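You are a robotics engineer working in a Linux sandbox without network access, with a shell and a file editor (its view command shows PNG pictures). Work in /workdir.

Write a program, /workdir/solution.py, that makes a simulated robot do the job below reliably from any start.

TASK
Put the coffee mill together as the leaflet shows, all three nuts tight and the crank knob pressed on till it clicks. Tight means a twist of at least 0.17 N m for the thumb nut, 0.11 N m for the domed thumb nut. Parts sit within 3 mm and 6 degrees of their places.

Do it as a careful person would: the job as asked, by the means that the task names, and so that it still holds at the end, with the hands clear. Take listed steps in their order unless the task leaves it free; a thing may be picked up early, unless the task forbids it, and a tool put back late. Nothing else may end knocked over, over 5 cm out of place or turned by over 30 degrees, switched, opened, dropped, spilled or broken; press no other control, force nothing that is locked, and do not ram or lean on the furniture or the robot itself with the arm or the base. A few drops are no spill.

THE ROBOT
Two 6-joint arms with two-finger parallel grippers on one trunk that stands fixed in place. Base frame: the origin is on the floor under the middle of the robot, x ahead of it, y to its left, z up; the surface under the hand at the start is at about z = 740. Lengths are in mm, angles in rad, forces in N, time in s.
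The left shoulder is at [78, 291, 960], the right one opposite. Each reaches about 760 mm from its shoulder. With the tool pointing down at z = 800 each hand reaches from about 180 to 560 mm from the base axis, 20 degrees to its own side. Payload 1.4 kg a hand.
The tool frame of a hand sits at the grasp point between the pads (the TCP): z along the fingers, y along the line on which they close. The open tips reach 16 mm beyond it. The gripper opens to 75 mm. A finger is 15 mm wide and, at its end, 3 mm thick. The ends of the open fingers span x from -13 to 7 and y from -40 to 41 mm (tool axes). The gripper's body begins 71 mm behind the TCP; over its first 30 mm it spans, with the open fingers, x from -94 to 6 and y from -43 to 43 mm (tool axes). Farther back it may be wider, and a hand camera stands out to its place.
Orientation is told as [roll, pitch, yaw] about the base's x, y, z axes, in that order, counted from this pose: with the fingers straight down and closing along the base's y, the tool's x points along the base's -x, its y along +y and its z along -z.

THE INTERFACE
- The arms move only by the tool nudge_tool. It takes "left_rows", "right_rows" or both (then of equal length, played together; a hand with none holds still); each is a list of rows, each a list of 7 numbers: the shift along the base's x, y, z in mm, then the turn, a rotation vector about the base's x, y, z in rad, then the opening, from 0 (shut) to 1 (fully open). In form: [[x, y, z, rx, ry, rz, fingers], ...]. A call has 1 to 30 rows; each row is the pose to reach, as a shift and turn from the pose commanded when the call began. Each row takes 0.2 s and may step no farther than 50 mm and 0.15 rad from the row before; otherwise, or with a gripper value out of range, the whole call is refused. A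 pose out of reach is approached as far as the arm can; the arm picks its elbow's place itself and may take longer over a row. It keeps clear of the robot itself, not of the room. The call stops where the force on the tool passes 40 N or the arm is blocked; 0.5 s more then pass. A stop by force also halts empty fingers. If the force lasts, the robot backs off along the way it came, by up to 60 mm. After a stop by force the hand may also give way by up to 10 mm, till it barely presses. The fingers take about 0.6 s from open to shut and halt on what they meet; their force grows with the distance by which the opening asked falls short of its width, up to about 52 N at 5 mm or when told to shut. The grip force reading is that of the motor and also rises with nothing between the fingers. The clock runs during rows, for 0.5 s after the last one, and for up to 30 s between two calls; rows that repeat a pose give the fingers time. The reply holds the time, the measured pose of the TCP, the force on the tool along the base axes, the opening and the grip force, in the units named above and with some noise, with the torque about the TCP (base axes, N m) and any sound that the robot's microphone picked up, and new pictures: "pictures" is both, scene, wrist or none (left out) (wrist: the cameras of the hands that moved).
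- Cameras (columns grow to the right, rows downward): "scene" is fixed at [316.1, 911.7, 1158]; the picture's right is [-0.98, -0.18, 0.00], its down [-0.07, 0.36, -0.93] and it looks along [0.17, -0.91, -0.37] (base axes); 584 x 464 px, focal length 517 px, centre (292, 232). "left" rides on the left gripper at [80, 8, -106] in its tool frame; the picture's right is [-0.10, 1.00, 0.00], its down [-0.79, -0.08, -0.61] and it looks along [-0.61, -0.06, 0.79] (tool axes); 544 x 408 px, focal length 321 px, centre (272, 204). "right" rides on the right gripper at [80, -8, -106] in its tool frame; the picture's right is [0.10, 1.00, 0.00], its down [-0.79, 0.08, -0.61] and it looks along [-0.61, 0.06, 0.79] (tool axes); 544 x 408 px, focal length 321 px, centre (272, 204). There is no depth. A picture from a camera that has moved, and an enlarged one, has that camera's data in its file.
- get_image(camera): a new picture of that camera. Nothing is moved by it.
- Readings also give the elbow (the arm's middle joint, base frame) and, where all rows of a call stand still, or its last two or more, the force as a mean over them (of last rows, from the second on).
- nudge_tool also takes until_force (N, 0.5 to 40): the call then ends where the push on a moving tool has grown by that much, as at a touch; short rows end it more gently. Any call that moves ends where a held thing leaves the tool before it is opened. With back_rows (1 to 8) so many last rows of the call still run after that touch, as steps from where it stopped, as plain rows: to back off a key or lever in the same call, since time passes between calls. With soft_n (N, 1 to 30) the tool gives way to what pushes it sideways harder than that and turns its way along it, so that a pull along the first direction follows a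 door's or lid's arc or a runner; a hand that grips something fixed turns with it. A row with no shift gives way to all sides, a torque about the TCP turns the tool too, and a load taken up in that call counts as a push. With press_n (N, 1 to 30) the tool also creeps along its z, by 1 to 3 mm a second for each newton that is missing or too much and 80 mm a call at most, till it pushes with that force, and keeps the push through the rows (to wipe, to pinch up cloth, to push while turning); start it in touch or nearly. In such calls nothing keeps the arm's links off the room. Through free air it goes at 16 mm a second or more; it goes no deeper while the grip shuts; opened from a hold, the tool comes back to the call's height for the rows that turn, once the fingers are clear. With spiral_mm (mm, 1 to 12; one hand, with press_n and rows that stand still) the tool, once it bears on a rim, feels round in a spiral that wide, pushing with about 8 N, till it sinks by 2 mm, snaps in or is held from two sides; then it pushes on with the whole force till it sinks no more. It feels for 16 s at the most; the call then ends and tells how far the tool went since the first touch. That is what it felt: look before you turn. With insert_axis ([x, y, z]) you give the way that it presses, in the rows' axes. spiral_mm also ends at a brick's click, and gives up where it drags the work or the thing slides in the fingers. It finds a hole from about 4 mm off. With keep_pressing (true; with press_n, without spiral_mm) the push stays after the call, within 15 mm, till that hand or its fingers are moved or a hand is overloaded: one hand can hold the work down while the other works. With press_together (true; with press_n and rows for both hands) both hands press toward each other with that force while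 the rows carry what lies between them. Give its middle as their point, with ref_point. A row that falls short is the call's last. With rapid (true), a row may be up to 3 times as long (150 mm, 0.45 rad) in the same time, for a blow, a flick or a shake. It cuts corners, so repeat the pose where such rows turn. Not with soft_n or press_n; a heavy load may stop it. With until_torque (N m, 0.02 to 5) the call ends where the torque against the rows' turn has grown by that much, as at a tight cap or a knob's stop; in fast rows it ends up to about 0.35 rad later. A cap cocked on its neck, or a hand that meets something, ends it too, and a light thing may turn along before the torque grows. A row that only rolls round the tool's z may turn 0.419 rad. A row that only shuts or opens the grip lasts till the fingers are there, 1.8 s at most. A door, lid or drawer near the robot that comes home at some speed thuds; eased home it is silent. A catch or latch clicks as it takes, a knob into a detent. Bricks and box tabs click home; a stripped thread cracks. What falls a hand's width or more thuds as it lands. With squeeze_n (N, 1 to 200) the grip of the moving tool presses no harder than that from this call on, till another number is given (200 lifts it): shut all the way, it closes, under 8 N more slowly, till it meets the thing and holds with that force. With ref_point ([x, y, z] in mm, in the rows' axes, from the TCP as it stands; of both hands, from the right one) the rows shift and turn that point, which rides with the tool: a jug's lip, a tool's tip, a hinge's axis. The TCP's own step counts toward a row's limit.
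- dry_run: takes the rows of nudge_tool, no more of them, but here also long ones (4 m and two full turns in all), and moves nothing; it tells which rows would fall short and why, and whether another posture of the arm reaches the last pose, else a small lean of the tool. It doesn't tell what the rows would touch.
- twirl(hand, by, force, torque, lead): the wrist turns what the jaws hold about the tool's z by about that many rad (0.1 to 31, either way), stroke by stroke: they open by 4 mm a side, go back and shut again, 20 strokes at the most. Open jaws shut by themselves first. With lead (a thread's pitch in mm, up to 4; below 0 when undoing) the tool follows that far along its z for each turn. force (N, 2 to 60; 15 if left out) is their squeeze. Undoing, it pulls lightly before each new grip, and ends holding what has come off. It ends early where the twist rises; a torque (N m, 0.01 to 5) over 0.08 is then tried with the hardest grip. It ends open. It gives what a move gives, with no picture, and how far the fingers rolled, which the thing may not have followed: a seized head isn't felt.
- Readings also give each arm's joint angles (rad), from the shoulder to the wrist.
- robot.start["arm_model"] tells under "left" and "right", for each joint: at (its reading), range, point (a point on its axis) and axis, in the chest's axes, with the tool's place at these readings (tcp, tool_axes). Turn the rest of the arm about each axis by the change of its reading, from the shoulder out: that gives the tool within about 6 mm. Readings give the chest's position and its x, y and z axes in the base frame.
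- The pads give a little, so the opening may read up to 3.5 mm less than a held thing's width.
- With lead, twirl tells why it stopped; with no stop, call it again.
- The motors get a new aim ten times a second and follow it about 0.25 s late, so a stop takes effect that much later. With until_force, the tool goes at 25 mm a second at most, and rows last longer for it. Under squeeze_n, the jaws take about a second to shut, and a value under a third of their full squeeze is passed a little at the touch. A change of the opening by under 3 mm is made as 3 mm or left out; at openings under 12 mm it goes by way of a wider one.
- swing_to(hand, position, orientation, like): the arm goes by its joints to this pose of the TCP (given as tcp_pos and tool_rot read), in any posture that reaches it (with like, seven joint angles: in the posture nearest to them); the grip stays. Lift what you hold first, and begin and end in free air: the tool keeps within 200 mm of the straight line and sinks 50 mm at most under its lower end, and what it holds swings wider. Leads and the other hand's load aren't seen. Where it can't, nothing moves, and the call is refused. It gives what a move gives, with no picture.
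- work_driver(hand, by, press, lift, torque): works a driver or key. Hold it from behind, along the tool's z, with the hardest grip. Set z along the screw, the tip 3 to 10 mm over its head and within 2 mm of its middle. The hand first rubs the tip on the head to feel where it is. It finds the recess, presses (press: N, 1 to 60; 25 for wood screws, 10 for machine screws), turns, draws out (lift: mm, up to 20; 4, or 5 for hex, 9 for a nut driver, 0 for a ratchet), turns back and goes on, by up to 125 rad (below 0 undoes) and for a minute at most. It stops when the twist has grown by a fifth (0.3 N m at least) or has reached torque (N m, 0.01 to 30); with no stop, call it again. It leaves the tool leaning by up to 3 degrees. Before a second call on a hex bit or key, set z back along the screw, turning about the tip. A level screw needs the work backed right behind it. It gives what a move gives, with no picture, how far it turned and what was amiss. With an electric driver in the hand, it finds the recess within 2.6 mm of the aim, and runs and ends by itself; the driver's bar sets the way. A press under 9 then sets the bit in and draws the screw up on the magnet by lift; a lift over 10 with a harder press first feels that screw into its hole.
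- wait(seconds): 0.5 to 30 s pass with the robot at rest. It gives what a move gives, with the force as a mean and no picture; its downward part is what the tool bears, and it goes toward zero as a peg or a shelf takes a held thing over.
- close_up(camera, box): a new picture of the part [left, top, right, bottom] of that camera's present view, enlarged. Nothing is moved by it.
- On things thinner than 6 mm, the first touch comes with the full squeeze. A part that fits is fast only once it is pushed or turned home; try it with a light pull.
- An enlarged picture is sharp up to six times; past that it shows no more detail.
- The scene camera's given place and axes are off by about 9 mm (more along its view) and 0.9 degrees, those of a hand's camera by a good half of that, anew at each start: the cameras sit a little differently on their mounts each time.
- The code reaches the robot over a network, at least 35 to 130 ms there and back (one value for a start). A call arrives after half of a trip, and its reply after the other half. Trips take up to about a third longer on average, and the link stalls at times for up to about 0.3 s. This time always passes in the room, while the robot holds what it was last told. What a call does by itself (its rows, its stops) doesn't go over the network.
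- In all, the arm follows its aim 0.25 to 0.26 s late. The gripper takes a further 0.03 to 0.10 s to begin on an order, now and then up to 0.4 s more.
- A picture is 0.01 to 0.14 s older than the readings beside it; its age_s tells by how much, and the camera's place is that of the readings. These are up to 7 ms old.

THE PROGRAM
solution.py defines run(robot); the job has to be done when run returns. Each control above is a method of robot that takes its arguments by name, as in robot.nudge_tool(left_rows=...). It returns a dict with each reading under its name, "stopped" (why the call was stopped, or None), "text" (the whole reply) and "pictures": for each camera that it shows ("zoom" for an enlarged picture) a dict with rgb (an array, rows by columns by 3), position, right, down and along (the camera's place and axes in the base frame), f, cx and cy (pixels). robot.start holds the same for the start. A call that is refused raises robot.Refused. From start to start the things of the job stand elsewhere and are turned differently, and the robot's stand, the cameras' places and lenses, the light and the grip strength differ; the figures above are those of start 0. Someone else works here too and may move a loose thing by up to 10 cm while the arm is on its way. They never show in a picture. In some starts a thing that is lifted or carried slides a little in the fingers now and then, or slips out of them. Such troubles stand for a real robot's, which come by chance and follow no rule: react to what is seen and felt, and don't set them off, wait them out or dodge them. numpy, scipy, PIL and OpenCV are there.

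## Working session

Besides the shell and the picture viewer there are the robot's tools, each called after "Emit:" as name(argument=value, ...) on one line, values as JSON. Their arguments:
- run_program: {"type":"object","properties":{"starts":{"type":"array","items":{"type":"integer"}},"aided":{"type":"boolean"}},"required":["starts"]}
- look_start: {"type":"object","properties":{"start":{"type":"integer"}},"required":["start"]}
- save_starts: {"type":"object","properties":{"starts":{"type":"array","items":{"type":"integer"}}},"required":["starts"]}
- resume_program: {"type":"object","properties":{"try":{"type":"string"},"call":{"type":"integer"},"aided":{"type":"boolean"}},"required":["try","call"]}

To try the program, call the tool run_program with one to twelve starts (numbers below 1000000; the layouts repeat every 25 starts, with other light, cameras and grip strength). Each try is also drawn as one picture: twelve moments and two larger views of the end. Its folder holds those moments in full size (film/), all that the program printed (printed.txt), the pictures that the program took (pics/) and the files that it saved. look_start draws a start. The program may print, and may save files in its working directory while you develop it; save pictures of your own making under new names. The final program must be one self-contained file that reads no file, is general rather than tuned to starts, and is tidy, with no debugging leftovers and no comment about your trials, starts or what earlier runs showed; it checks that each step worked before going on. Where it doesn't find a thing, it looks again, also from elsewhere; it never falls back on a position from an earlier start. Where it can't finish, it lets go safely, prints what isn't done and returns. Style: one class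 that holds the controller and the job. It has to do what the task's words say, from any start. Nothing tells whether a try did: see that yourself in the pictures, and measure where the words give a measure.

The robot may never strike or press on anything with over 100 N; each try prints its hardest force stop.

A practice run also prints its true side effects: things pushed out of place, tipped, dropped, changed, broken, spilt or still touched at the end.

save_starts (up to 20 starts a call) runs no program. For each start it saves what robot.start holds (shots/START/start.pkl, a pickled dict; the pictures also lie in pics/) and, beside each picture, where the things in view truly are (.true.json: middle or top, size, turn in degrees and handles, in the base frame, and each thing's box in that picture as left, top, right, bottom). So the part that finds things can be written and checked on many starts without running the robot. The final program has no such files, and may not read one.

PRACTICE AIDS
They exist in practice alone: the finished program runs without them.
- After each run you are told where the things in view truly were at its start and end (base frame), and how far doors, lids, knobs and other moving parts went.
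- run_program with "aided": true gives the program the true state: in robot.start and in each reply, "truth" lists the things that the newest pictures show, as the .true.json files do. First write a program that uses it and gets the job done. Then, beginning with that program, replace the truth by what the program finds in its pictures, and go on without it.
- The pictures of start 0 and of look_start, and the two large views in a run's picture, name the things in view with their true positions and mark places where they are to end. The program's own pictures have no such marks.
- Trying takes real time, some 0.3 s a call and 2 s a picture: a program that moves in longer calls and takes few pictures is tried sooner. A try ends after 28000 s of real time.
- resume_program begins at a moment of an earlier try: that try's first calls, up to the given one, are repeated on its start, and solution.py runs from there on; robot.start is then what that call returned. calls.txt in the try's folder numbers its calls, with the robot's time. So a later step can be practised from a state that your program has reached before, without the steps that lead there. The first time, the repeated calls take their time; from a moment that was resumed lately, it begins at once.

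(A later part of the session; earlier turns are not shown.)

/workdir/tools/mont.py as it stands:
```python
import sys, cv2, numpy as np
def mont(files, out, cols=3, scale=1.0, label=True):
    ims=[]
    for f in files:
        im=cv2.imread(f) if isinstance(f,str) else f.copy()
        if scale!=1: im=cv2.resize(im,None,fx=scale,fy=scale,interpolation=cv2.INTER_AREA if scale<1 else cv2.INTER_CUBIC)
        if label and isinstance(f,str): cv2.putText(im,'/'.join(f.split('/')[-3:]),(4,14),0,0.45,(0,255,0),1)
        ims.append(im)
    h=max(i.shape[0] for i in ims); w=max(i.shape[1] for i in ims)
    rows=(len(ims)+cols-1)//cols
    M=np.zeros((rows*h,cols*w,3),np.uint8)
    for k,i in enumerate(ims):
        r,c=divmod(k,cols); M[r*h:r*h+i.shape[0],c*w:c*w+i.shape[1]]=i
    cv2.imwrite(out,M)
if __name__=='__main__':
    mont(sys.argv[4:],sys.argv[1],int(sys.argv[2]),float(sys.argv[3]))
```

```bash
cd /workdir; cat src/h_fit.py
```

```text
    # ------------------------------------------------------------ the drawer

    def put_drawer_in(self):
        """Rest a corner on the sill, lead it in and against the jamb, straighten the drawer, and push it on loosely."""
        case, drawer, seat = self.things['case'], self.things['drawer'], FITTINGS['drawer'].seat
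        self.dock_case()
        arm, _ = self.fetch(drawer)

        def at(depth, aside=0.0, yaw=0.0, height=-1.5):
            return self.holding(arm, case.pose @ seat @ drawer_at(depth, aside, yaw, height))

        self.travel(arm, at(0, height=45))
        for side in (1, -1, 1):
            self.sight_held(arm)
            self.locate(arm, case)
            arm.retreat = at(-4, height=8)
            self.go(arm, at(7.5, -3 * side, 7 * side, 9), 6)
            for depth, aside, yaw, height in ((7.5, -3, 7, -1.5), (14.5, -3, 7, -1.5), (14.5, 3, 7, -1.5),
                                              (15.5, 2.5, 0, -1.5), (42, 0, 0, 0)):
                self.go(arm, at(depth, aside * side, yaw * side, height), 2, touching=True)
            self.locate(arm, case, 30)
            arm.retreat = at(-4, height=8)
            depth = self.offset(arm, case.pose @ seat @ DRAWER_START)[1]
            if depth > 27:
                self.bear(arm, 0.0)
                self.go(arm, at(depth, height=-4), 4, opening=arm.grip.width + 8, touching=True, rest=3)
                self.go(arm, at(depth + 25, height=1), 3, touching=True)
                self.go(arm, at((DRAWER_END - DRAWER_START)[1, 3] + 8, height=2), 3, touching=True)
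                self.go(arm, at((DRAWER_END - DRAWER_START)[1, 3], height=2), 3, touching=True)
                self.let_go(arm, case.pose @ seat @ DRAWER_END, case)
                self.sight_drawer(arm)
                return
            self.withdraw(arm)
        raise Setback('the drawer does not go into the case')

    def sight_drawer(self, arm):
        """See where the case is, and how far the drawer stands out of it."""
        case, drawer, seat = self.things['case'], self.things['drawer'], FITTINGS['drawer'].seat
        pose = self.sight(arm, case, 30)
        if pose is not None:
            self.put(case, pose)
        pose = self.sight_among(arm, drawer, [case.pose @ seat @ drawn_out(gap) for gap in range(0, 81, 4)],
                                (1, 3, 1, 0.02, 0.005, 0.015))
        if pose is not None:
            self.put(drawer, case.pose @ seat @ drawn_out(max(0.0, -(inverse(case.pose @ seat) @ pose)[1, 3])), case)
        self.locate(arm, case, 30)
        return self.drawer_gap()

    def drawer_gap(self):
        drawer = self.things['drawer']
        return (FITTINGS['drawer'].seat - drawer.seat)[1, 3] if drawer.host else 0.0

    def push_for(self, home, start, cloud):
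        """The arm and the pose of its fingers that best push the drawer from `start` to its home, or None."""
        ways = [[place @ shift(*DRAWER_KNOB) @ pose for place in (raised(home @ start @ shift(y=-12), 45),
                                                                  home @ start @ shift(y=-12), home)]
                for pose in DRAWER_PUSHES]
        for arm in self.arms:
            index = self.easiest(arm, ways, 0, cloud)
            if index is not None:
                return arm, DRAWER_PUSHES[index]

    def shut_drawer(self):
        """Push the drawer home by its knob, unless it shows shut."""
        case, drawer, seat = self.things['case'], self.things['drawer'], FITTINGS['drawer'].seat
        gap = self.drawer_gap()
        push = self.push_for(upright(case.pose) @ seat, shift(y=-gap), self.cloud(drawer))
        if push is None:
            self.look_down(case, DRAWER_VIEWS)
            if self.sight_drawer(self.arms[0]) < DRAWER_SHUT:
                return
            raise DeadEnd('neither hand can push the drawer')
        arm, pose = push

        def at(gap):
            return shift(*carry(case.pose @ seat, carry(drawn_out(gap), DRAWER_KNOB))) @ turn(2, yaw_of(case.pose)) @ pose

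        self.park(self.other(arm))
        self.travel(arm, raised(at(gap + 12), 45), 0)
        for pushes in range(3):
            gap = self.sight_drawer(arm)
            if gap < (DRAWER_SHUT if pushes else DRAWER_SHUT / 2):
                return
            self.travel(arm, raised(at(gap + 12), 40))
            arm.retreat = raised(at(gap + 12), 45)
            self.go(arm, at(gap + 12), 6)
            self.follow(arm, [raised(at(out), 1) for out in np.arange(gap + 10, -8, -2.5)], touching=True, rest=2)
            self.put(drawer, case.pose @ seat, case)
            self.go(arm, at(12), 4)
            arm.retreat = raised(at(12), 45)
            self.withdraw(arm)
        raise Setback('the drawer does not shut')

    # ------------------------------------------------------------ setting a part on its seat

    def sight_mill(self, arm, thing):
        """The pose of the case or of a fitted part, as close looks from the case upward show it."""
        if thing.host is None:
            self.locate(arm, thing)
            return thing.pose
        base = self.sight_mill(arm, thing.host)
        if thing.kind == 'crank':
            pose = self.sight_crank(arm, base)
            if pose is None:
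                raise Setback('the crank does not show')
            return pose
        pose = self.sight(arm, thing, 5)
        if pose is None:
            return thing.pose
        if not self.things['crank'].host:
            self.put(thing, thing.host.pose @ standing(*thing.seat[:3, 3], yaw_of(inverse(thing.host.pose) @ pose)), thing.host)
        return pose

    def sight_crank(self, arm, spindle):
        """The crank's pose, or None: see how it has swung, with the spindle, and how it droops."""
        crank = self.things['crank']
        hub, droop = spindle @ shift(*crank.seat[:3, 3]), turn(1, (4.5 if self.things['dome'].done else 9) * DEG)
        for sweep in (np.arange(-18, 19, 3), np.arange(21, 340, 3)):
            pose = self.sight_among(arm, crank, [hub @ turn(2, yaw_of(crank.seat) + angle * DEG) @ droop for angle in sweep],
                                    (1.5, 1.5, 1.5, 0.03, 0.02, 0.04))
            if pose is not None:
                self.put(crank.host, crank.host.pose @ turn(2, yaw_of(pose) - yaw_of(crank.pose)), crank.host.host)
                self.put(crank, crank.host.pose @ standing(*crank.seat[:3, 3], yaw_of(crank.seat))
                         @ turn(1, np.clip(-pose[2, 0], 0, 0.18)), crank.host)
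                return pose

    def look_down(self, thing, views):
        """Bring the empty left hand over the mill, to the best of the poses in the thing's frame."""
        left, right = self.arms
        index = self.easiest(left, [[upright(thing.pose) @ view] for view in views], 70, self.cloud())
        self.park(right)
        self.travel(left, upright(thing.pose) @ views[index or 0], 70)

    def offset(self, arm, pose):
        """Where the held thing is, in the frame of a pose."""
        return (inverse(pose) @ self.hand(arm) @ arm.grasp)[:3, 3]

    def slide_on(self, arm, mouth, way, tilt):
        """Set the held part tilted on its peg, slide it till the hole catches, and stand it up; tells if it sank."""
        def at(height, along, share=1.0):
            lean = Rotation.from_rotvec(np.cross(way, (0, 0, tilt * share))).as_matrix()
            return self.holding(arm, mouth @ placed(way * along + (0, 0, height), lean))

        self.go(arm, at(10, -5), 6)
        self.go(arm, at(3, -3), 3)
        for above, height in ((3, -2), (-2, -4), (-4, -6)):
            self.follow(arm, [at((above + height) / 2, -3), at(height, -3)], touching=True)
            top = self.offset(arm, mouth)[2]
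            if top > height + 1.2:
                break
        for near, far in ((-3, 5), (5, 10), (10, 15)):
            self.follow(arm, [at(height, along) for along in np.linspace(near, far, 6)[1:]], touching=True)
            place = self.offset(arm, mouth)
            if place @ way > 0.5 or place[2] < top - 1.5:
                break
        caught = place @ way + 3
        self.follow(arm, [at(height - 2 * share, far + (caught - far) * share, 1 - share)
                          for share in np.linspace(0, 1, 8)[1:]], touching=True)
        self.follow(arm, [at(height - 2 - 2 * share, caught - 4 * share, 0) for share in (1 / 3, 2 / 3, 1)],
                    touching=True)
        return self.offset(arm, mouth)[2] < np.clip(top, -1.5, 1) - 2.5

    def enter(self, arm, mouth, trial):
        """Start the held part on its host, if need be by sliding it on; tells whether that may have worked."""
        tilt = FITTINGS[arm.held.name].tilt or (10 * DEG if trial and arm.held.kind != 'spindle' else 0)
        way = np.r_[STUDS[0][1], -STUDS[0][0], 0] if arm.held.kind == 'hopper' else inverse(arm.grasp)[:3, 1] * (1, 1, 0)
        mouth = mouth @ shift(*np.cross(way, (0, 0, (0, 0, 1.5, -1.5, 3, -3)[trial])) / length(way))
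        cloud = self.cloud(arm.held)
        for sign in ((1, -1), (-1, 1))[trial % 2] if tilt else ():
            way = sign * way / length(way)
            leaning = mouth @ placed((0, 0, 0), Rotation.from_rotvec(np.cross(way, (0, 0, tilt))).as_matrix())
            if all(self.clearance(arm, self.holding(arm, raised(leaning, height)), arm.opening, cloud) > 2
                   for height in (0, 10)):
                return self.slide_on(arm, mouth, way, tilt)
            way = sign * way
        self.go(arm, self.holding(arm, mouth @ shift(z=4)), 4)
        return True

    def lower(self, arm, goal, twist):
        """Lower the held part to the goal, circling and twisting it where it sticks; tells if it got there."""
        def height():
            return self.offset(arm, goal)[2]

        before = math.inf
        while 2 < height() < before - 2:
            before = height()
            aim = max(-2, before - 9)
            self.go(arm, self.holding(arm, goal @ shift(z=aim)), 3, touching=True)
            for radius in (2, 3.5):
                if height() > max(aim + 3.5, 2):
                    press = min(aim + 3, height() - 4)
                    self.follow(arm, [self.holding(arm, goal @ standing(
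                        radius * math.cos(angle), radius * math.sin(angle), press, twist * math.sin(0.62 * angle)))
                        for angle in np.arange(12) * 1.12] + [self.holding(arm, goal @ shift(z=press))], touching=True)
        place = self.offset(arm, goal)
        return place[2] < (9 if arm.held.kind == 'spindle' else 3.5) and length(place[:2]) < 4.5

    def unshifted(self, arm):
        """Whether a part that has been lowered over its peg still lies in the fingers as it did."""
        if arm.held.kind in ('ring', 'spindle', 'hopper'):
            return True
        pose = self.sight(arm, arm.held, 4, (2, 2, 2, 0.04, 0.04, 0.04))
        return pose is not None and length((pose - arm.held.pose)[:3, 3]) < 5

    def caught(self, arm):
        """Whether the held nut has started on its thread: then it does not follow a light pull."""
        start = self.hand(arm)
        self.go(arm, raised(start, 9), 3, touching=True, rest=2)
        if self.hand(arm)[2, 3] > start[2, 3] + 3.5:
            return False
        self.go(arm, start, 3, touching=True)
        return True

    def fit(self, thing):
        """Fetch a part, set it on its seat, and see that it is there."""
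        rule = FITTINGS[thing.name]
        host = self.things[rule.host]
        seat = inverse(FITTINGS[rule.host].seat) @ rule.seat
        if thing.kind == 'hopper':
            self.look_down(host, CASE_VIEWS)
            self.locate(self.arms[0], host)
        arm, spin = self.fetch(thing)
        self.travel(arm, self.holding(arm, host.pose @ seat @ standing(0, 0, rule.over + HOVER, spin)))
        way_out = self.hand(arm)
        if rule.over > rule.mouth:
            self.go(arm, raised(way_out, rule.mouth - rule.over), 10)
        for trial in range(6):
            arm.retreat = way_out
            self.sight_held(arm)
            goal = self.sight_mill(arm, host) @ seat @ turn(2, spin)
            arm.retreat = self.holding(arm, goal @ shift(z=rule.mouth + HOVER))
            twist = {'crank': 0.1 + 0.1 * trial, 'hopper': 0.015}.get(thing.kind, 0.0)
            if (self.enter(arm, goal @ shift(z=rule.mouth), trial) and self.lower(arm, goal @ shift(z=rule.rest), twist)
                    and (trial == 0 or self.unshifted(arm)) or rule.torque and self.caught(arm)):
                break
            self.withdraw(arm)
        else:
            arm.retreat = way_out
            raise Setback(f'the {thing.name} does not go on')
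        thing.turned, thing.fitted = 0.0, True
        settled = shift(z=rule.rest) if rule.torque else turn(1, 8 * DEG) if thing.kind == 'crank' else np.eye(4)
        self.let_go(arm, host.pose @ seat @ settled, host, max(45, rule.over + HOVER - rule.rest))
        self.confirm(arm, thing)

    def rise(self, arm, thing):
        """How far above its supposed place a part shows on the mill; None if it does not show."""
        base = self.sight_mill(arm, thing.host)
        place = base @ thing.seat
        pose = self.sight(arm, thing, 4)
        if pose is None or length((pose - place)[:3, 3]) > 4.5:
            pose = self.sight_among(arm, thing, [raised(place, z) for z in np.arange(-6, FITTINGS[thing.name].mouth + 4, 3)],
                                    (1.5, 1.5, 2, 0.05, 0.05, 0.05))
        if pose is None and thing.kind == 'crank':
            pose = self.sight_crank(arm, base)
        return None if pose is None else (pose - place)[2, 3]

    def confirm(self, arm, thing):
        """See that a part sits on the mill; one that has stuck on the way down will be fitted anew."""
        rise = self.rise(arm, thing)
        if rise is None or rise > 4.5:
            self.look_down(thing, PART_VIEWS)
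            rise = self.rise(self.arms[0], thing)
        if rise is None:
            self.lose(thing)
            raise Setback(f'the {thing.name} does not show on the mill')
        if rise > 4.5:
            thing.done, thing.fitted = False, thing.turned > 0
            self.put(thing, raised(thing.pose, 0 if thing.fitted else rise), thing.host)
            raise Setback(f'the {thing.name} sits too high')

    # ------------------------------------------------------------ the nuts

    def free_arc(self, arm, pose, opening, cloud):
        """The widest range of yaws through which the open fingers can turn at a pose, to leave it upward at its end."""
        def free(yaw, height):
            hand = pose @ pinch(0, height, yaw)
            return (self.solve(arm, hand)[1] > 0.04 + 0.06 * self.caution
                    and self.clearance(arm, hand, opening, cloud) > 1 + 2 * self.caution)

        yaws = math.atan2(*(pose - arm.foot)[1::-1, 3]) + np.arange(-2.2, 2.2, 0.05)
        runs = [list(run) for good, run in itertools.groupby(yaws, lambda yaw: free(yaw, 3) and free(yaw, 12)) if good]
        low, high = max([(run[0], yaw) for run in runs for yaw in run if free(yaw, 35)], key=np.ptp, default=(0, 0))
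        if high - low < 0.3 + 0.25 * self.caution:
            raise DeadEnd('the hand has no room to turn')
        return low, high

    def tighten(self, thing):
        """Screw a nut tight with the left hand; for the domed one, the right hand keeps the crank from turning."""
        (left, right), rule, grip = self.arms, FITTINGS[thing.name], GRIPS[thing.kind]
        opening, seat = grip.width + 12, inverse(FITTINGS[rule.host].seat) @ rule.seat
        if thing.kind == 'dome':
            self.take_crank(CRANK_CAGES, 50)
            self.grip(right, 31)
        else:
            self.park(right)
        axis = thing.host.pose @ seat
        low, high = self.free_arc(left, standing(*carry(axis, (0, 0, grip.tip))), opening,
                                  np.r_[self.cloud(thing), self.partner_cloud(left)])
        self.travel(left, raised(self.on_nut(thing, axis, high), 28), opening)
        axis = self.sight_mill(left, thing.host) @ seat
        try:
            self.arrive(left, self.on_nut(thing, axis, high))
            self.run_down(left, thing, axis, low, high)
        finally:
            left.retreat = raised(self.hand(left), 28)
        self.put(thing, thing.host.pose @ seat, thing.host)
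        self.withdraw(left)
        if thing.kind == 'dome':
            self.grip(right, 50)
            self.withdraw(right)
        self.confirm(left, thing)

    def on_nut(self, thing, axis, yaw):
        """The hand's pose on a nut, which sinks as it is turned."""
        height = GRIPS[thing.kind].tip + FITTINGS[thing.name].rest * max(0, 1 - thing.turned / THREAD_TURNS)
        return standing(*carry(axis, (0, 0, height))) @ pinch(0, 0, yaw)

    def run_down(self, arm, thing, axis, low, high):
        """Run a nut down its thread by strokes between two yaws, and draw it tight with the hardest grip."""
        def arc(start, end, press=0.0):
            return [raised(self.on_nut(thing, axis, yaw), -press)
                    for yaw in np.linspace(start, end, 2 + int(abs(end - start) / 0.25))[1:]]

        width, opening, torque = GRIPS[thing.kind].width, arm.asked, FITTINGS[thing.name].torque
        seated, limit = False, max(thing.turned + 2, THREAD_TURNS + 1.5)
        while not thing.done:
            hard = seated or thing.turned > limit
            self.grip(arm, 0, squeeze_n=200 if hard else 30)
            if not self.grips(arm, width):
                raise Setback(f'the {thing.name} is not between the fingers')
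            yaw, end, enough = high, max(low, high - 0.7) if hard else low, torque if hard else 0.18
            while yaw > end and (yaw == high or arm.twist < enough):
                step = min(yaw - end, 0.04 if hard else max(0.6, (THREAD_TURNS - 0.8 - thing.turned) * 2 * math.pi))
                self.follow(arm, arc(yaw, yaw - step, 1.2), touching=True, rest=3 if hard else 2, rapid=True)
                yaw, thing.turned = yaw - step - 1e-9, thing.turned + step / (2 * math.pi)
            seated, thing.done = arm.twist > 0.18, hard and arm.twist >= enough
            self.grip(arm, opening)
            if hard and not seated and thing.turned > limit:
                raise Setback(f'the {thing.name} does not draw tight')
            self.follow(arm, arc(yaw, high), rapid=True)

    # ------------------------------------------------------------ the crank and its knob

    def take_crank(self, poses, opening, swing=0.0):
        """Bring the right hand's open fingers round the crank's end from the side, so that they can swing it."""
        arm, crank = self.arms[1], self.things['crank']
        ends = [crank_end(crank.pose @ turn(2, angle)) for angle in (0, swing)]
        index = self.easiest(arm, [[end @ pose @ shift(z=back) for end in ends for back in (0, -50)] for pose in poses],
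                             opening, np.r_[self.cloud(crank), self.partner_cloud(arm)])
        if index is None:
            raise DeadEnd('the right hand cannot reach the crank')
        self.travel(arm, ends[0] @ poses[index] @ shift(z=-50), opening)
        goal = crank_end(self.sight_mill(arm, crank)) @ poses[index]
        arm.retreat = goal @ shift(z=-50)
        self.go(arm, goal @ shift(z=-30), 8)
        self.go(arm, goal, 5)

    def ease_crank(self, swing):
        """Swing the pinched crank, raise it and the spindle upright, and let it sink gently on to its bearing."""
        arm, crank = self.arms[1], self.things['crank']
        hub, hand = standing(*crank.pose[:3, 3]), self.hand(arm)
        shares = np.linspace(0, 1, 5 + int(abs(swing) / 0.04))[1:]
        swings = [hub @ turn(2, swing * share) @ inverse(hub) for share in shares]
        lift = upright(crank.pose)[:3, :3] @ (-4, 0, 9)
        self.follow(arm, [move @ shift(*lift * share) @ hand for move, share in zip(swings, shares)], touching=True)
        arm.retreat = raised(swings[-1] @ arm.retreat, 4)
        self.put(crank.host, swings[-1] @ crank.host.pose, crank.host.host)
        for opening in (45, 49, 53, 58, 70):
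            self.grip(arm, opening)
        self.withdraw(arm)

    def press_knob(self):
        """Squeeze the knob and the crank together till they click, and point the crank as the leaflet shows."""
        left, right = self.arms
        case, crank, knob = (self.things[name] for name in ('case', 'crank', 'knob'))
        for _ in range(4):
            self.look_down(crank, CRANK_VIEWS)
            self.sight_mill(left, crank)
            error = wrapped(yaw_of(case.pose) - yaw_of(crank.pose))
            crank.done = abs(error) < 3 * DEG
            if knob.done and crank.done:
                return
            swing = np.clip(error, -0.35, 0.35) * 0.7 ** self.setbacks
            self.park(left)
            self.take_crank(KNOB_PINCHES, 70, swing)
            for squeeze in (15, 25, 35, 200):
                knob.done |= 'snap' in (self.grip(right, 0, squeeze_n=squeeze).get('heard') or '')
                if knob.done:
                    break
            if right.opening < 30:
                raise Setback('the knob is not on the crank')
            self.ease_crank(swing)
        raise Setback('the crank does not stay pointed' if knob.done else 'the knob does not click')
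```

```bash
cd /workdir; cat src/i_job.py; cat tools/lg.sh; cat exp/full.py; cat runs/049_start134/printed.txt | cut -c1-200 | head -50
```

```text
    # ------------------------------------------------------------ the job

    def recover(self):
        """Get both hands empty and into free air; what they hold goes back to where it was taken."""
        for arm in self.arms:
            if arm.held:
                self.grip(arm, 0, squeeze_n=200)
                if not self.grips(arm, arm.grip.width):
                    self.lose(arm.held)
                    arm.held, arm.weight = None, 0.0
            elif arm.retreat is not None and arm.asked < arm.opening + 1:
                self.grip(arm, arm.opening + 14)
            self.withdraw(arm)
            if arm.held:
                self.set_down(arm, *arm.origin)

    def attempt(self, thing, step):
        """Do a step of the job; after a setback, tidy up, find what has got lost, and try again."""
        self.caution = 1.0
        for self.setbacks in range(14):
            self.shyness *= 0.6 if self.setbacks else 0
            try:
                self.recover()
                if self.disturbed or thing.lost:
                    self.search()
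                return step(thing)
            except (Setback, ValueError) as setback:
                print(f'{thing.name}: {setback}')
                self.caution *= 0.5 if isinstance(setback, DeadEnd) else 1
        raise Setback(f'the {thing.name} could not be dealt with')

    def finish_drawer(self, drawer):
        if drawer.host is None:
            self.put_drawer_in()
        self.shut_drawer()
        drawer.done = True

    def finish_case(self, case):
        before = case.pose
        self.settle_case()
        if self.setbacks or not self.same_place(before, case.pose):
            self.shut_drawer()
        case.done = True

    def finish_part(self, thing):
        rule = FITTINGS[thing.name]
        if thing.fitted:
            self.look_down(thing, PART_VIEWS)
            self.confirm(self.arms[0], thing)
        else:
            self.fit(thing)
        if rule.torque:
            self.tighten(thing)
        elif thing.kind == 'knob':
            self.press_knob()
        thing.done = True

    def build(self):
        try:
            self.survey()
            self.attempt(self.things['drawer'], self.finish_drawer)
            self.attempt(self.things['case'], self.finish_case)
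            for thing in self.parts()[2:]:
                self.attempt(thing, self.finish_part)
        except Exception as trouble:
            print(f'Giving up: {trouble}.')
        self.tidy_up()
        left = [name for name in FITTINGS if name not in self.things or not self.things[name].done]
        print('Not done: ' + ', '.join(left) + '.' if left else 'The coffee mill is put together.')

    def abandon(self, arm):
        """Lower what the hand holds straight down till it bears on something, and leave it there."""
        height = (self.hand(arm) @ arm.grasp)[2, 3] - TABLE
        with contextlib.suppress(Setback):
            self.go(arm, raised(self.hand(arm), -height), 5, touching=True, until_force=18)
        self.let_go(arm, self.hand(arm) @ arm.grasp)

    def tidy_up(self):
        """Leave both hands empty and clear of the work."""
        for self.setbacks in range(4):
            self.shyness, self.caution = 0.0, 0.5 ** self.setbacks
            try:
                for arm in self.arms:
                    if arm.held and self.setbacks > 1:
                        self.abandon(arm)
                self.recover()
                for arm in self.arms:
                    self.park(arm)
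                return
            except Setback as setback:
                print(f'tidying up: {setback}')


def run(robot):
    MillBuilder(robot).build()
#!/bin/bash
# lg.sh run first last [width] : log lines by call number
awk -v a=$2 -v b=$3 '{n=substr($1,2)+0} n>=a&&n<=b' /workdir/runs/$1/log.txt | grep -v ' held (\|weigh\|lower $\|confirm' | sed -E 's/^\[([0-9]+) [0-9]+s\] */\1 /; s/T@0//; s/\[ +/[/g; s/  +/ /g; s/\{.squeeze_n.: ([0-9]+)\}/\1/; s/ d \[[^]]*\]//' | cut -c1-${4:-130} | awk '/ at \[/{sub(/^.* at /,""); printf "%s",$0; next} /stroke/{printf "%s ",$4; next} {print}'
def run(robot):
    s=Dev(robot)
    try: s.build()
    except Exception: s.log('CRASH',traceback.format_exc()); print(traceback.format_exc()[-600:])
    s.log('END',f'cpu {time.process_time()-s.cpu:.0f}'); s.scene(s.things['case'].pose[:3,3]+(0,0,110),130); s.log(*[n+s.tr(n) for n in s.truth])
The coffee mill is put together.
```

```bash
cd /workdir; grep -n '=====' runs/049_start134/log.txt | cut -c1-80; a=$(grep '===== washer' runs/049_start134/log.txt | sed -E 's/^\[([0-9]+).*/\1/'); b=$(grep '===== knob' runs/049_start134/log.txt | sed -E 's/^\[([0-9]+).*/\1/'); tools/lg.sh 049_start134 $a $((a+110)) 170
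```

```text
15:[24 61s] ===== drawer cpu 54
49:[92 232s] ===== case cpu 74
69:[114 281s] ===== ring cpu 91
94:[139 320s] ===== spindle cpu 95
121:[167 367s] ===== hopper cpu 98
171:[218 463s] ===== first nut cpu 107
263:[341 705s] ===== second nut cpu 123
340:[491 999s] ===== lid cpu 156
390:[537 1070s] ===== bush cpu 166
417:[563 1111s] ===== wheel cpu 174
445:[590 1153s] ===== crank cpu 182
474:[621 1208s] ===== washer cpu 193
547:[695 1329s] ===== dome cpu 218
633:[822 1605s] ===== knob cpu 263
621 see l crank 0.82/534 (381.3,134.4,908.6 y-94.5 t-2.7,-9.7) (379,88,889 y-95 t11)
621 rise -> 1.9
621 ===== washer cpu 193
621 pick right washer (564,-113,786 y22 p35)
626 see r washer 1.00/317 (565.1,-112.3,774.1 y-68.1 t-0.5,-0.2) (566,-115,773 y-69 t0)
628 arrive 7 [1.1 -2.7 0.2]
629 grip r 8 19.1 (561,-114,785 y22 p35)
630 grip r 200 18.8 (561,-114,785 y22 p35)
633 see r washer* 0.98/258 (564.0,-113.1,821.3 y-68.1 t-1.7,0.2) (566,-116,818 y-69 t1)
635 see r washer* 0.99/253 (376.8,136.6,953.2 y-34.0 t0.0,1.0) (378,138,949 y-34 t2)
636 see r case 0.76/1074 (381.7,131.6,742.6 y-94.6 t0.7,0.3) (384,130,740 y-94 t0)
637 see r spindle 0.77/976 (380.6,130.1,804.1 y-96.0 t1.2,0.4) (384,130,800 y-5 t1)
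637 slide_on [-1. 0. 0.] (376,135,963 y56 p33)
[3.3 -0.2 -0.4][-2.7 0.5 0.3][-3.4 1.5 -1.4]643 slide_on -> False
645 see r washer* 1.00/255 (384.5,131.7,955.8 y-36.0 t1.0,0.1) (388,131,953 y-36 t2)
646 see r case 0.67/1005 (379.9,132.7,741.3 y-94.3 t0.5,0.5) (384,130,740 y-94 t0)
647 see r spindle 0.77/981 (378.1,130.6,803.2 y-93.2 t1.5,1.1) (383,130,800 y-3 t1)
647 slide_on [1. 0. -0.] (384,130,965 y54 p33)
[-2.6 0.5 0.8][-1.2 1.7 -0.3][0.3 1.7 -1. ][2.5 3.4 1. ]654 slide_on -> False
656 see r washer* 0.99/258 (383.9,132.6,955.6 y-33.2 t1.3,1.0) (387,134,952 y-34 t3)
657 see r case 0.69/1097 (380.4,129.9,742.3 y-94.7 t0.7,0.7) (384,130,740 y-94 t0)
658 see r spindle 0.75/961 (381.7,130.6,802.1 y-92.2 t0.5,0.8) (384,130,800 y-2 t1)
658 slide_on [-1. -0. 0.] (383,132,965 y57 p32)
[3.3 1. 1.7][-1.8 1.9 2.5][-3.7 3.7 0.8]664 slide_on -> False
666 see r washer* 0.99/258 (383.2,134.2,954.5 y-32.1 t0.5,0.3) (387,134,952 y-33 t2)
667 see r case 0.69/1192 (378.7,131.2,742.0 y-94.7 t0.7,0.5) (384,130,740 y-94 t0)
668 see r spindle 0.76/953 (380.3,132.6,801.4 y-90.7 t0.4,0.3) (384,130,800 y-1 t1)
668 slide_on [1. 0. -0.] (383,133,964 y58 p33)
[-2.3 0.8 2.4][-0.9 1.3 0.7][0.1 3.6 2.7]674 slide_on -> False
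676 see r washer* 0.98/258 (381.5,133.8,952.3 y-30.4 t0.2,0.1) (385,134,949 y-31 t1)
677 see r case 0.71/1238 (379.1,131.1,742.0 y-94.4 t0.9,0.6) (384,131,740 y-94 t0)
678 see r spindle 0.77/979 (380.1,130.7,802.6 y-91.5 t0.8,0.8) (384,130,800 y-1 t1)
678 slide_on [-1. -0. 0.] (381,132,962 y60 p34)
[2.9 0.8 1.5][0.6 1.9 2. ][-5.2 2.1 2.8][-5.1 2. -5.9]685 slide_on -> True
[-2.2 4.6 2.1][-0.2 4.2 0.6]687 lower -> True
688 see r washer* 0.97/187 (383.9,136.0,921.2 y-31.4 t0.3,0.1) (387,138,919 y-32 t1)
688 unshifted -> True
688 let_go (383,135,931 y59 p34)
692 see r case 0.68/1025 (380.6,133.6,740.9 y-95.2 t-0.2,-1.0) (384,130,740 y-94 t0)
693 see r spindle 0.77/1010 (378.8,129.9,802.6 y-91.3 t0.3,-0.3) (383,129,800 y-1 t2)
694 see r washer 0.71/334 (377.5,123.9,919.0 y-96.5 t-0.4,-1.2) (387,140,903 y-29 t58)
695 scan r washer ('(378.5,126.6,917.4 y-91.2 t-2.5,-13.0)', array([4. , -1.2, 116.6])) (387,140,903 y-29 t58)
695 rise -> 0.8
695 ===== dome cpu 218
695 relay dome
695 pick left dome (614,28,760 y-30 p41)
699 see l dome 0.85/336 (616.0,27.5,741.7 y0.0 t0.5,-0.3) (618,21,740 y-75 t0)
701 arrive 7 [1.4 3.6 -2.2]
702 grip l 8 23.1 (614,28,765 y-30 p42)
703 grip l 200 22.1 (614,28,765 y-30 p42)
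706 see l dome* 0.83/339 (614.1,30.0,780.7 y0.3 t1.1,-1.0) (618,26,776 y-75 t1)
706 set_down (454.0,264.0,740.0 y30.0 t0.0,0.0)
708 see l dome* 0.90/349 (452.5,262.6,779.8 y29.6 t-1.3,-0.0) (458,258,777 y-46 t1)
710 let_go (455,265,765 y0 p42)
714 see l dome 0.84/304 (459.7,264.7,742.2 y30.0 t-0.2,-0.0) (463,261,740 y-45 t0)
714 pick left dome (458,265,762 y0 p13)
717 see l dome 0.87/359 (459.1,264.5,741.2 y30.0 t0.2,-0.4) (463,261,740 y-45 t0)
719 arrive 7 [0.7 -0.6 -1.4]
720 grip l 8 22.8 (456,265,761 y0 p13)
721 grip l 200 22.4 (456,265,761 y0 p13)
724 see l dome* 0.87/258 (460.2,264.7,786.5 y29.9 t0.6,-0.4) (464,260,783 y-45 t0)
726 see l dome* 0.92/254 (377.7,129.5,952.2 y-5.9 t1.6,-2.3) (380,125,949 y-81 t0)
727 see l case 0.54/1448 (381.1,134.9,743.2 y-93.1 t-0.4,-1.2) (384,130,740 y-94 t0)
728 see l spindle 0.66/1002 (379.3,133.8,803.5 y-90.7 t0.5,-1.3) (383,129,800 y-1 t2)
728 slide_on [0.5 0.9 -0. ] (376,130,970 y-36 p13)
[-1.6 -1.7 -2.5]
```

```bash
cd /workdir; cat src/c_vis.py
```

```text
# ---------------------------------------------------------------- pictures

MARCH = np.r_[0.6, 1.2, 2, np.arange(3, 230, 2.5)]
FINGER_WIRE = np.array([(7.7, 2, 15.3), (7.7, 7.4, -12.7), (7.9, 22.4, -49.2), (8, 0, 15),
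                        (-5.5, 0, 13.3), (-45.6, 1.8, -33.4)])


def make_view(picture, camera, tool, opening):
    """A hand camera's picture, with the poses of the camera and of the hand that hides part of it."""
    rgb = np.asarray(picture['rgb'])
    image = cv2.GaussianBlur(np.sqrt(rgb.astype(np.float32) * 255 + 400), (0, 0), 0.7)
    return Record(rgb=rgb, image=image, f=picture['f'], centre=np.array([picture['cx'], picture['cy']]),
                  size=np.array(rgb.shape[1::-1]), camera=camera, tool=tool, opening=opening,
                  hulls=hand_hulls(round(opening))[:-1], field=None, tints=None)


def project(view, points):
    local = carry(inverse(view.camera), points)
    return local[..., :2] / np.maximum(local[..., 2:], 1) * view.f + view.centre


def sight_lines(view, pixels):
    flat = (np.asarray(pixels, float) - view.centre) / view.f
    return np.concatenate([flat, np.ones(flat.shape[:-1] + (1,))], -1) @ view.camera[:3, :3].T


def on_level(view, pixels, z):
    lines = sight_lines(view, pixels)
    return view.camera[:3, 3] + lines * ((z - view.camera[2, 3]) / np.minimum(lines[..., 2:], -1e-3))


def sample(image, pixels):
    pixels = (pixels - 0.5).astype(np.float32)
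    return cv2.remap(image, pixels[..., 0], pixels[..., 1], cv2.INTER_LINEAR, borderMode=cv2.BORDER_REPLICATE)


def behind_shape(shape, pose, points, eye):
    back = inverse(pose)
    points = carry(back, points)
    lines = carry(back, eye) - points
    ranges = np.linalg.norm(lines, axis=1)
    lines /= ranges[:, None]
    along = ((shape.middle - points) * lines).sum(1)
    miss = np.linalg.norm(points + lines * along[:, None] - shape.middle, axis=1)
    hidden = (miss < shape.reach) & (along > -shape.reach)
    if hidden.any():
        steps = np.maximum(along[hidden] - shape.reach, 0)[:, None] + MARCH[MARCH < 2 * shape.reach]
        steps = np.minimum(steps, ranges[hidden, None])
        hidden[hidden] = filled(shape, points[hidden, None] + lines[hidden, None] * steps[..., None]).any(1)
    return hidden


def in_sight(view, points, blockers):
    """Which points show in the picture, past the robot and the (shape, pose) pairs."""
    pixels = project(view, points)
    eye, back = view.camera[:3, 3], inverse(view.tool)
    seen = ((pixels > 3) & (pixels < view.size - 3)).all(1) & ~behind_platform(points, eye)
    seen[seen] = ~behind_hulls(view.hulls, carry(back, points[seen]), carry(back, eye), 0.7)
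    for shape, pose in blockers:
        seen[seen] = ~behind_shape(shape, pose, points[seen], eye)
    return seen


def edge_normals(view, points, directions):
    """Where edge points lie in the picture, the edges' normals there, and the pixels per mm along them."""
    pixels = project(view, points)
    along = (project(view, points + 0.05 * directions) - pixels) / 0.05
    stretch = np.linalg.norm(along, axis=1) + 1e-9
    return pixels, np.c_[-along[:, 1], along[:, 0]] / stretch[:, None], stretch


def alone(shape):
    return [(shape, np.eye(4))]


def outline(view, body, pose, others=(), spacing=4.0):
    """The edge points that should show of a body, a list of (shape, pose within the body) pairs."""
    eye = view.camera[:3, 3]
    parts = [(shape, pose @ place) for shape, place in body]
    scale = view.f / min(length(carry(place, shape.middle) - eye) for shape, place in parts)
    points, directions = [], []
    for shape, place in parts:
        local = shape_edges(shape, carry(inverse(place), eye), spacing / scale)
        points.append(carry(place, local[0]))
        directions.append(local[1] @ place[:3, :3].T)
    points = np.concatenate(points)
    pixels, normals, stretch = edge_normals(view, points, np.concatenate(directions))
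    seen = stretch > 0.2 * scale
    seen[seen] = in_sight(view, points[seen], [*parts, *others])
    return Record(points=points[seen], pixels=pixels[seen], normals=normals[seen], scale=scale)


def edges_across(view, pixels, normals, width):
    """The three strongest edges within `width` pixels along each normal: offsets and strengths."""
    steps = np.arange(-width - 2, width + 3)
    line = pixels[:, None] + normals[:, None] * steps[:, None]
    aside = np.c_[normals[:, 1], -normals[:, 0]][:, None]
    profile = sum(sample(view.image, line + k * aside) for k in (-1.5, 0, 1.5)) / 3
    slope = np.linalg.norm(profile[:, 2:] - profile[:, :-2], axis=2) / 2
    before, here, after = slope[:, :-2], slope[:, 1:-1], slope[:, 2:]
    strength = np.where((here > before) & (here >= after), here, 0)
    offset = steps[2:-2] + 0.5 * (before - after) / np.minimum(before - 2 * here + after, -1e-6) * (strength > 0)
    best = np.argsort(-strength, 1)[:, :3]
    return np.take_along_axis(offset, best, 1), np.take_along_axis(strength, best, 1)


def pixel_effects(view, points, pixels, normals, origin):
    """How far each edge point moves along its normal for a twist about the origin."""
    depth = carry(inverse(view.camera), points)[:, 2:]
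    slant = -((pixels - view.centre) / view.f * normals).sum(1)
    push = np.c_[normals, slant] * view.f / depth @ view.camera[:3, :3].T
    return np.c_[push, np.cross(points - origin, push)]


def match_edges(effects, offsets, strengths, stiffness, pull, width, blur, starts=1):
    """The twist that best lays the edge points on edges, against a spring that holds the prior.

    Edges that run side by side are easily mistaken for each other; more starts guard against that.
    """
    leeway = np.linalg.inv(effects.T @ effects / len(effects) / (0.16 * width) ** 2 + stiffness)
    twists = np.random.default_rng(0).normal(size=(starts, 6)) @ np.linalg.cholesky(leeway).T
    twists[0] = 0
    quality, rows = np.clip((strengths - 1) / 8, 0, 1) ** 0.7, np.arange(len(effects))
    spreads = (np.geomspace(max(width * 0.6, blur), max(width * 0.25, blur), 7) if starts == 1
               else np.geomspace(max(width * 0.3, blur), 1.3 * blur, 10))
    for spread in spreads:
        fitness = quality / (1 + ((offsets - (twists @ effects.T)[..., None]) / spread) ** 2) ** 2
        best = fitness.argmax(2)
        weights = np.take_along_axis(fitness, best[..., None], 2)[..., 0] / (2 * blur) ** 2
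        information = (effects.T * weights[:, None]) @ effects
        forces = (weights * offsets[rows, best]) @ effects + pull
        twists = np.linalg.solve(information + stiffness, forces[..., None])[..., 0]
    index = (weights.sum(1) * (2 * blur) ** 2 - (twists * (twists @ stiffness - 2 * pull)).sum(1)).argmax()
    hits = (np.abs(offsets - (effects @ twists[index])[:, None]) < 1.6 * blur) & (strengths > 2)
    return twists[index], information[index], hits.any(1)


def refine(view, body, pose, spread, others=(), widths=(3, 1.5, 0.8), prior=None, starts=1):
    """Fit a body's pose to the picture, searching the given widths (mm) in turn.

    spread is the doubt, in the prior pose's own axes, of its three shifts and three turns.
    """
    prior = pose if prior is None else prior
    axes = both_axes(prior[:3, :3])
    stiffness = axes @ np.diag(np.array(spread, float) ** -2) @ axes.T
    for width in widths:
        edge = outline(view, body, pose, others)
        if len(edge.points) < 10:
            return Record(pose=pose, support=0.0, count=0, information=np.zeros((6, 6)))
        pixels, blur = max(2, round(width * edge.scale)), max(0.75, 0.22 * edge.scale)
        twist, information, hits = match_edges(
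            pixel_effects(view, edge.points, edge.pixels, edge.normals, pose[:3, 3]),
            *edges_across(view, edge.pixels, edge.normals, pixels), stiffness, stiffness @ twist_between(pose, prior),
            pixels, blur, starts if width > 1 else 1)
        pose = displaced(pose, twist)
    return Record(pose=pose, support=hits.mean(), count=len(hits), information=information)


def edge_field(image, blur):
    """Edge direction at each pixel as a double angle, of length near one at any clear edge."""
    dx, dy = cv2.Sobel(image, cv2.CV_32F, 1, 0) / 8, cv2.Sobel(image, cv2.CV_32F, 0, 1) / 8
    cos, sin = (dx * dx - dy * dy).sum(2), (2 * dx * dy).sum(2)
    return cv2.GaussianBlur(np.dstack([cos, sin]) / (np.hypot(cos, sin) + 12)[..., None], (0, 0), blur)


def doubled(normals):
    return np.c_[normals[:, 0] ** 2 - normals[:, 1] ** 2, 2 * normals[:, 0] * normals[:, 1]]


def seek(view, body, pose, radius, others=()):
    """Slide a body across the line of sight, by up to `radius` mm, to where it best meets edges."""
    edge = outline(view, body, pose, others)
    if len(edge.points) < 10:
        return pose
    if view.field is None:
        view.field = edge_field(view.image, max(1.2, 0.4 * edge.scale))
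    reach = int(radius * edge.scale) + 1
    field = np.pad(view.field, ((reach, reach), (reach, reach), (0, 0)))
    score = np.zeros((2 * reach + 1, 2 * reach + 1), np.float32)
    for (u, v), direction in zip(edge.pixels.astype(int), doubled(edge.normals).astype(np.float32)):
        score += field[v:v + 2 * reach + 1, u:u + 2 * reach + 1] @ direction
    step = np.array(cv2.minMaxLoc(score)[3]) - reach
    depth = carry(inverse(view.camera), edge.points)[:, 2].mean()
    return shift(*view.camera[:3, :2] @ step * depth / view.f) @ pose


def finger_edges(opening, camera_y):
    """Points on the fingers' edges that the hand's own camera sees, with their directions."""
    found = []
    for side in (-1, 1):
        wire = FINGER_WIRE * (1, side, 1) + (0, side * opening / 2, 0)
        runs = [(0, 1), (1, 2)] + [(3, 4), (4, 5)] * int(side * camera_y < opening / 2 - 6)
        found += [segment(0.93 * wire[a] + 0.07 * wire[b], 0.13 * wire[a] + 0.87 * wire[b], 1.5) for a, b in runs]
    return np.concatenate([f[0] for f in found]), np.concatenate([f[1] for f in found])


def fit_mount(views, mount):
    """Where the camera sits on the hand, from pictures of its fingers at several openings."""
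    views = [copy.copy(view) for view in views]
    wires = [finger_edges(view.opening, mount[1, 3]) for view in views]
    grid = np.stack(np.meshgrid(*[np.arange(-14, 14.1, 1.0)] * 3), -1).reshape(-1, 3)
    score = -(grid ** 2).sum(1) / 100
    for view, (points, directions) in zip(views, wires):
        view.camera = mount
        normals = edge_normals(view, points[::2], directions[::2])[1]
        seen = sample(edge_field(view.image, 1.2), project(view, points[::2] - grid[:, None]))
        score += (seen * doubled(normals)).sum((1, 2))
    twist = np.r_[grid[score.argmax()], 0, 0, 0]
    stiffness = np.diag(CALIBRATION_SPREAD[11:] ** -2)
    for width in (4, 3, 2, 2):
        parts = []
        for view, (points, directions) in zip(views, wires):
            view.camera = displaced(mount, twist)
            pixels, normals, _ = edge_normals(view, points, directions)
            parts.append((-pixel_effects(view, points, pixels, normals, view.camera[:3, 3]),
                          *edges_across(view, pixels, normals, width)))
        step, information, hits = match_edges(*map(np.concatenate, zip(*parts)), stiffness, -stiffness @ twist,
                                              width, 0.75)
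        twist = twist + step
    return Record(twist=twist, information=information, support=hits.mean())


def loosened(information, spread):
    """The information that is left of a fit when errors of this size come on top."""
    return np.linalg.solve(np.eye(6) + information @ np.diag(np.square(spread)), information)
```

```bash
cd /workdir/runs/049_start134; ls v068[0-9]* v069[0-9]*; python ../../tools/mont.py ../../viz/m.png 3 1 v0676_washer.jpg v0678_spindle.jpg v0688_washer.jpg v0693_spindle.jpg v0694_washer.jpg v0695_scan_washer.jpg
```

```text
v0688_washer.jpg
v0692_case.jpg
v0693_spindle.jpg
v0694_washer.jpg
v0695_scan_washer.jpg
v0699_dome.jpg
```

View /workdir/viz/m.png

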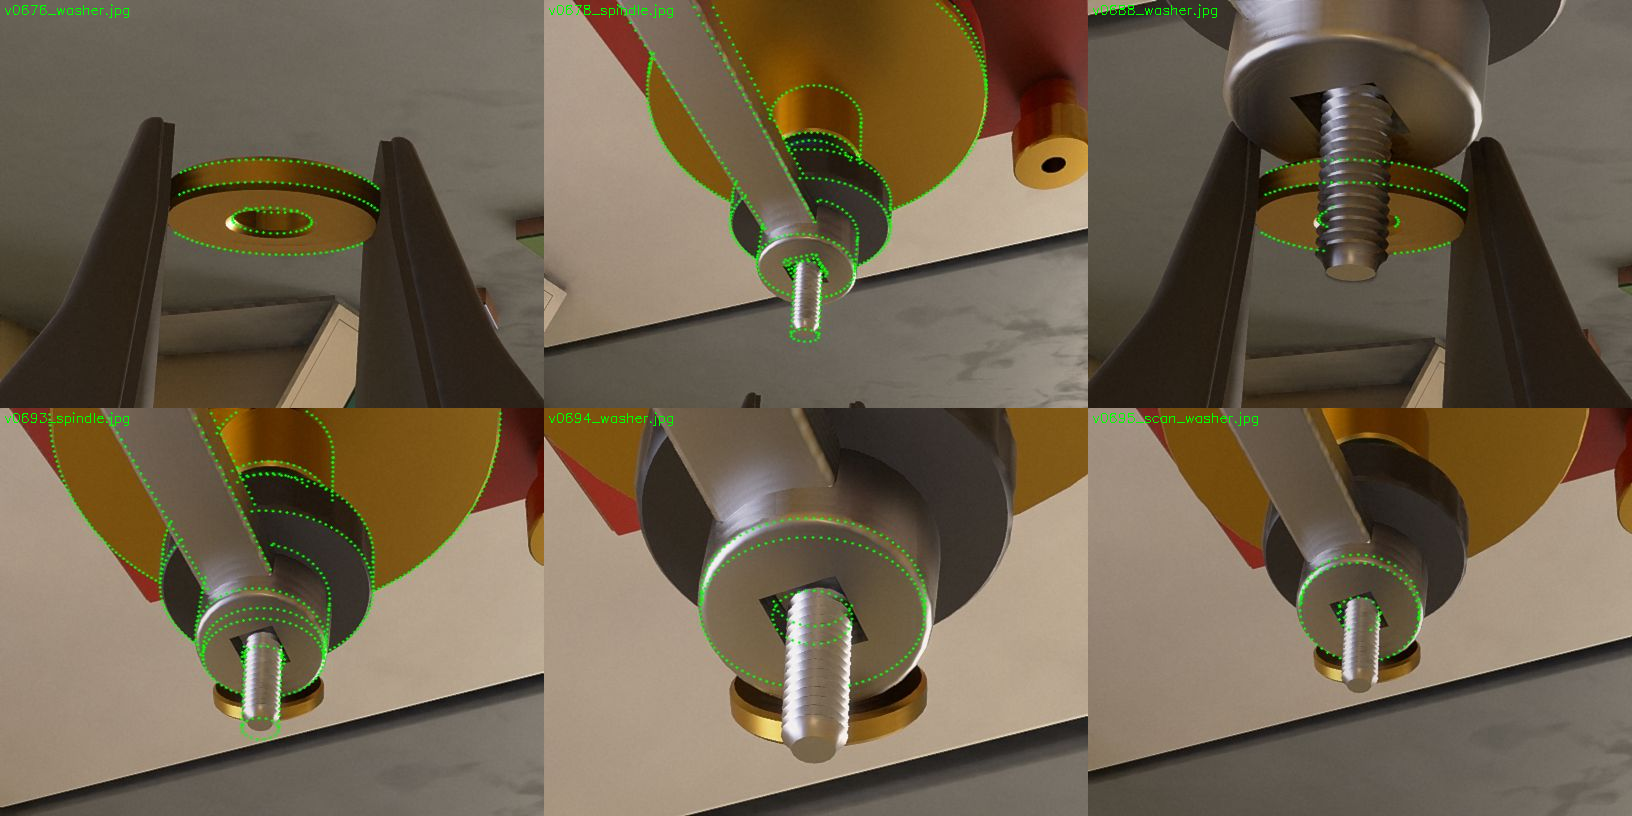

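```bash
cd /workdir; grep -n '=====' runs/049_start126/log.txt | cut -c1-80 | tr '\n' ' '; echo;  b=$(grep '===== knob' runs/049_start126/log.txt | sed -E 's/^\[([0-9]+).*/\1/'); tools/lg.sh 049_start126 $b $((b+75)) 170 | head -90
```

```text
15:[24 57s] ===== drawer cpu 55 76:[136 323s] ===== case cpu 99 159:[276 644s] ===== ring cpu 179 187:[304 686s] ===== spindle cpu 183 234:[348 767s] ===== hopper cpu 186 261:[379 819s] ===== first nut cpu 193 336:[486 1025s] ===== second nut cpu 207 514:[738 1498s] ===== lid cpu 268 546:[769 1544s] ===== bush cpu 275 574:[797 1592s] ===== wheel cpu 283 604:[826 1641s] ===== crank cpu 291 637:[862 1701s] ===== washer cpu 301 667:[894 1755s] ===== dome cpu 310 731:[995 1966s] ===== knob cpu 337 
995 see l dome 0.98/459 (355.5,130.2,920.5 y-108.3 t0.3,-0.4) (352,136,918 y8 t1)
995 rise -> -0.2
995 ===== knob cpu 337
995 pick right knob (531,-161,771 y15 p25)
999 see r knob 0.41/224 (544.0,-159.7,741.4 y-0.0 t0.2,-0.0) (543,-151,730 y-36 t126)
999 SETBACK knob the knob is not where it was < finish_part fit fetch pick locate
999 search ['knob']
1011 find knob 99/95 LOST (534.0,-160.0,740.0 y0.0 t0.0,0.0) (543,-151,730 y-36 t126)
1022 find knob 100/97/80 LOST (534.0,-160.0,740.0 y0.0 t0.0,0.0) (543,-151,730 y-36 t126)
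1022 pick right knob (531,-161,771 y15 p25)
1026 see r knob 0.42/218 (545.4,-161.0,740.3 y-0.0 t-0.2,0.1) (543,-151,730 y-36 t126)
1026 SETBACK knob the knob is not where it was < finish_part fit fetch pick locate
1026 search ['knob']
1038 find knob 94/81/67 LOST (536.0,-160.0,740.0 y0.0 t0.0,0.0) (543,-151,730 y-36 t126)
1049 find knob 93/84/73 LOST (536.0,-160.0,740.0 y0.0 t0.0,0.0) (543,-151,730 y-36 t126)
1049 pick left knob (532,-156,770 y-45 p47)
1052 see l knob 0.48/225 (541.7,-159.0,736.6 y0.0 t-0.1,0.0) (543,-151,730 y-36 t126)
1054 arrive 6 [4. 6.3 -4.9]
1055 arrive 2 [-0.3 2.6 -3. ]
1056 arrive 2 [1. 1.7 5.1]
1057 arrive 5 [-6.6 -4.3 -14.9]
1058 arrive 6 [5. 3.3 -3.8]
1059 arrive 2 [2.3 -1.2 0.8]
1060 grip l 8 29.7 (535,-154,764 y-45 p46)
1061 grip l 200 28.8 (535,-154,764 y-45 p46)
1064 see l knob* 0.61/240 (546.5,-158.1,782.2 y0.6 t-2.0,1.2) (546,-149,779 y-60 t126)
1066 see l knob* 0.70/220 (327.7,50.0,942.2 y26.3 t-3.1,-6.9) (323,47,931 y-45 t127)
1067 see l case 0.58/957 (356.3,132.6,741.5 y-114.9 t0.4,-0.2) (352,138,740 y-116 t0)
1068 see l spindle 0.61/829 (354.9,133.1,802.8 y-103.3 t0.2,-1.0) (352,137,800 y-26 t1)
1069 scan l crank ('(356.9,131.6,905.9 y-113.5 t-2.9,-2.9)', array([0.4, -0.5, 104.4])) (336,98,898 y-113 t4)
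1069 slide_on [0.7 0.7 -0. ] (319,43,962 y-19 p48)
```

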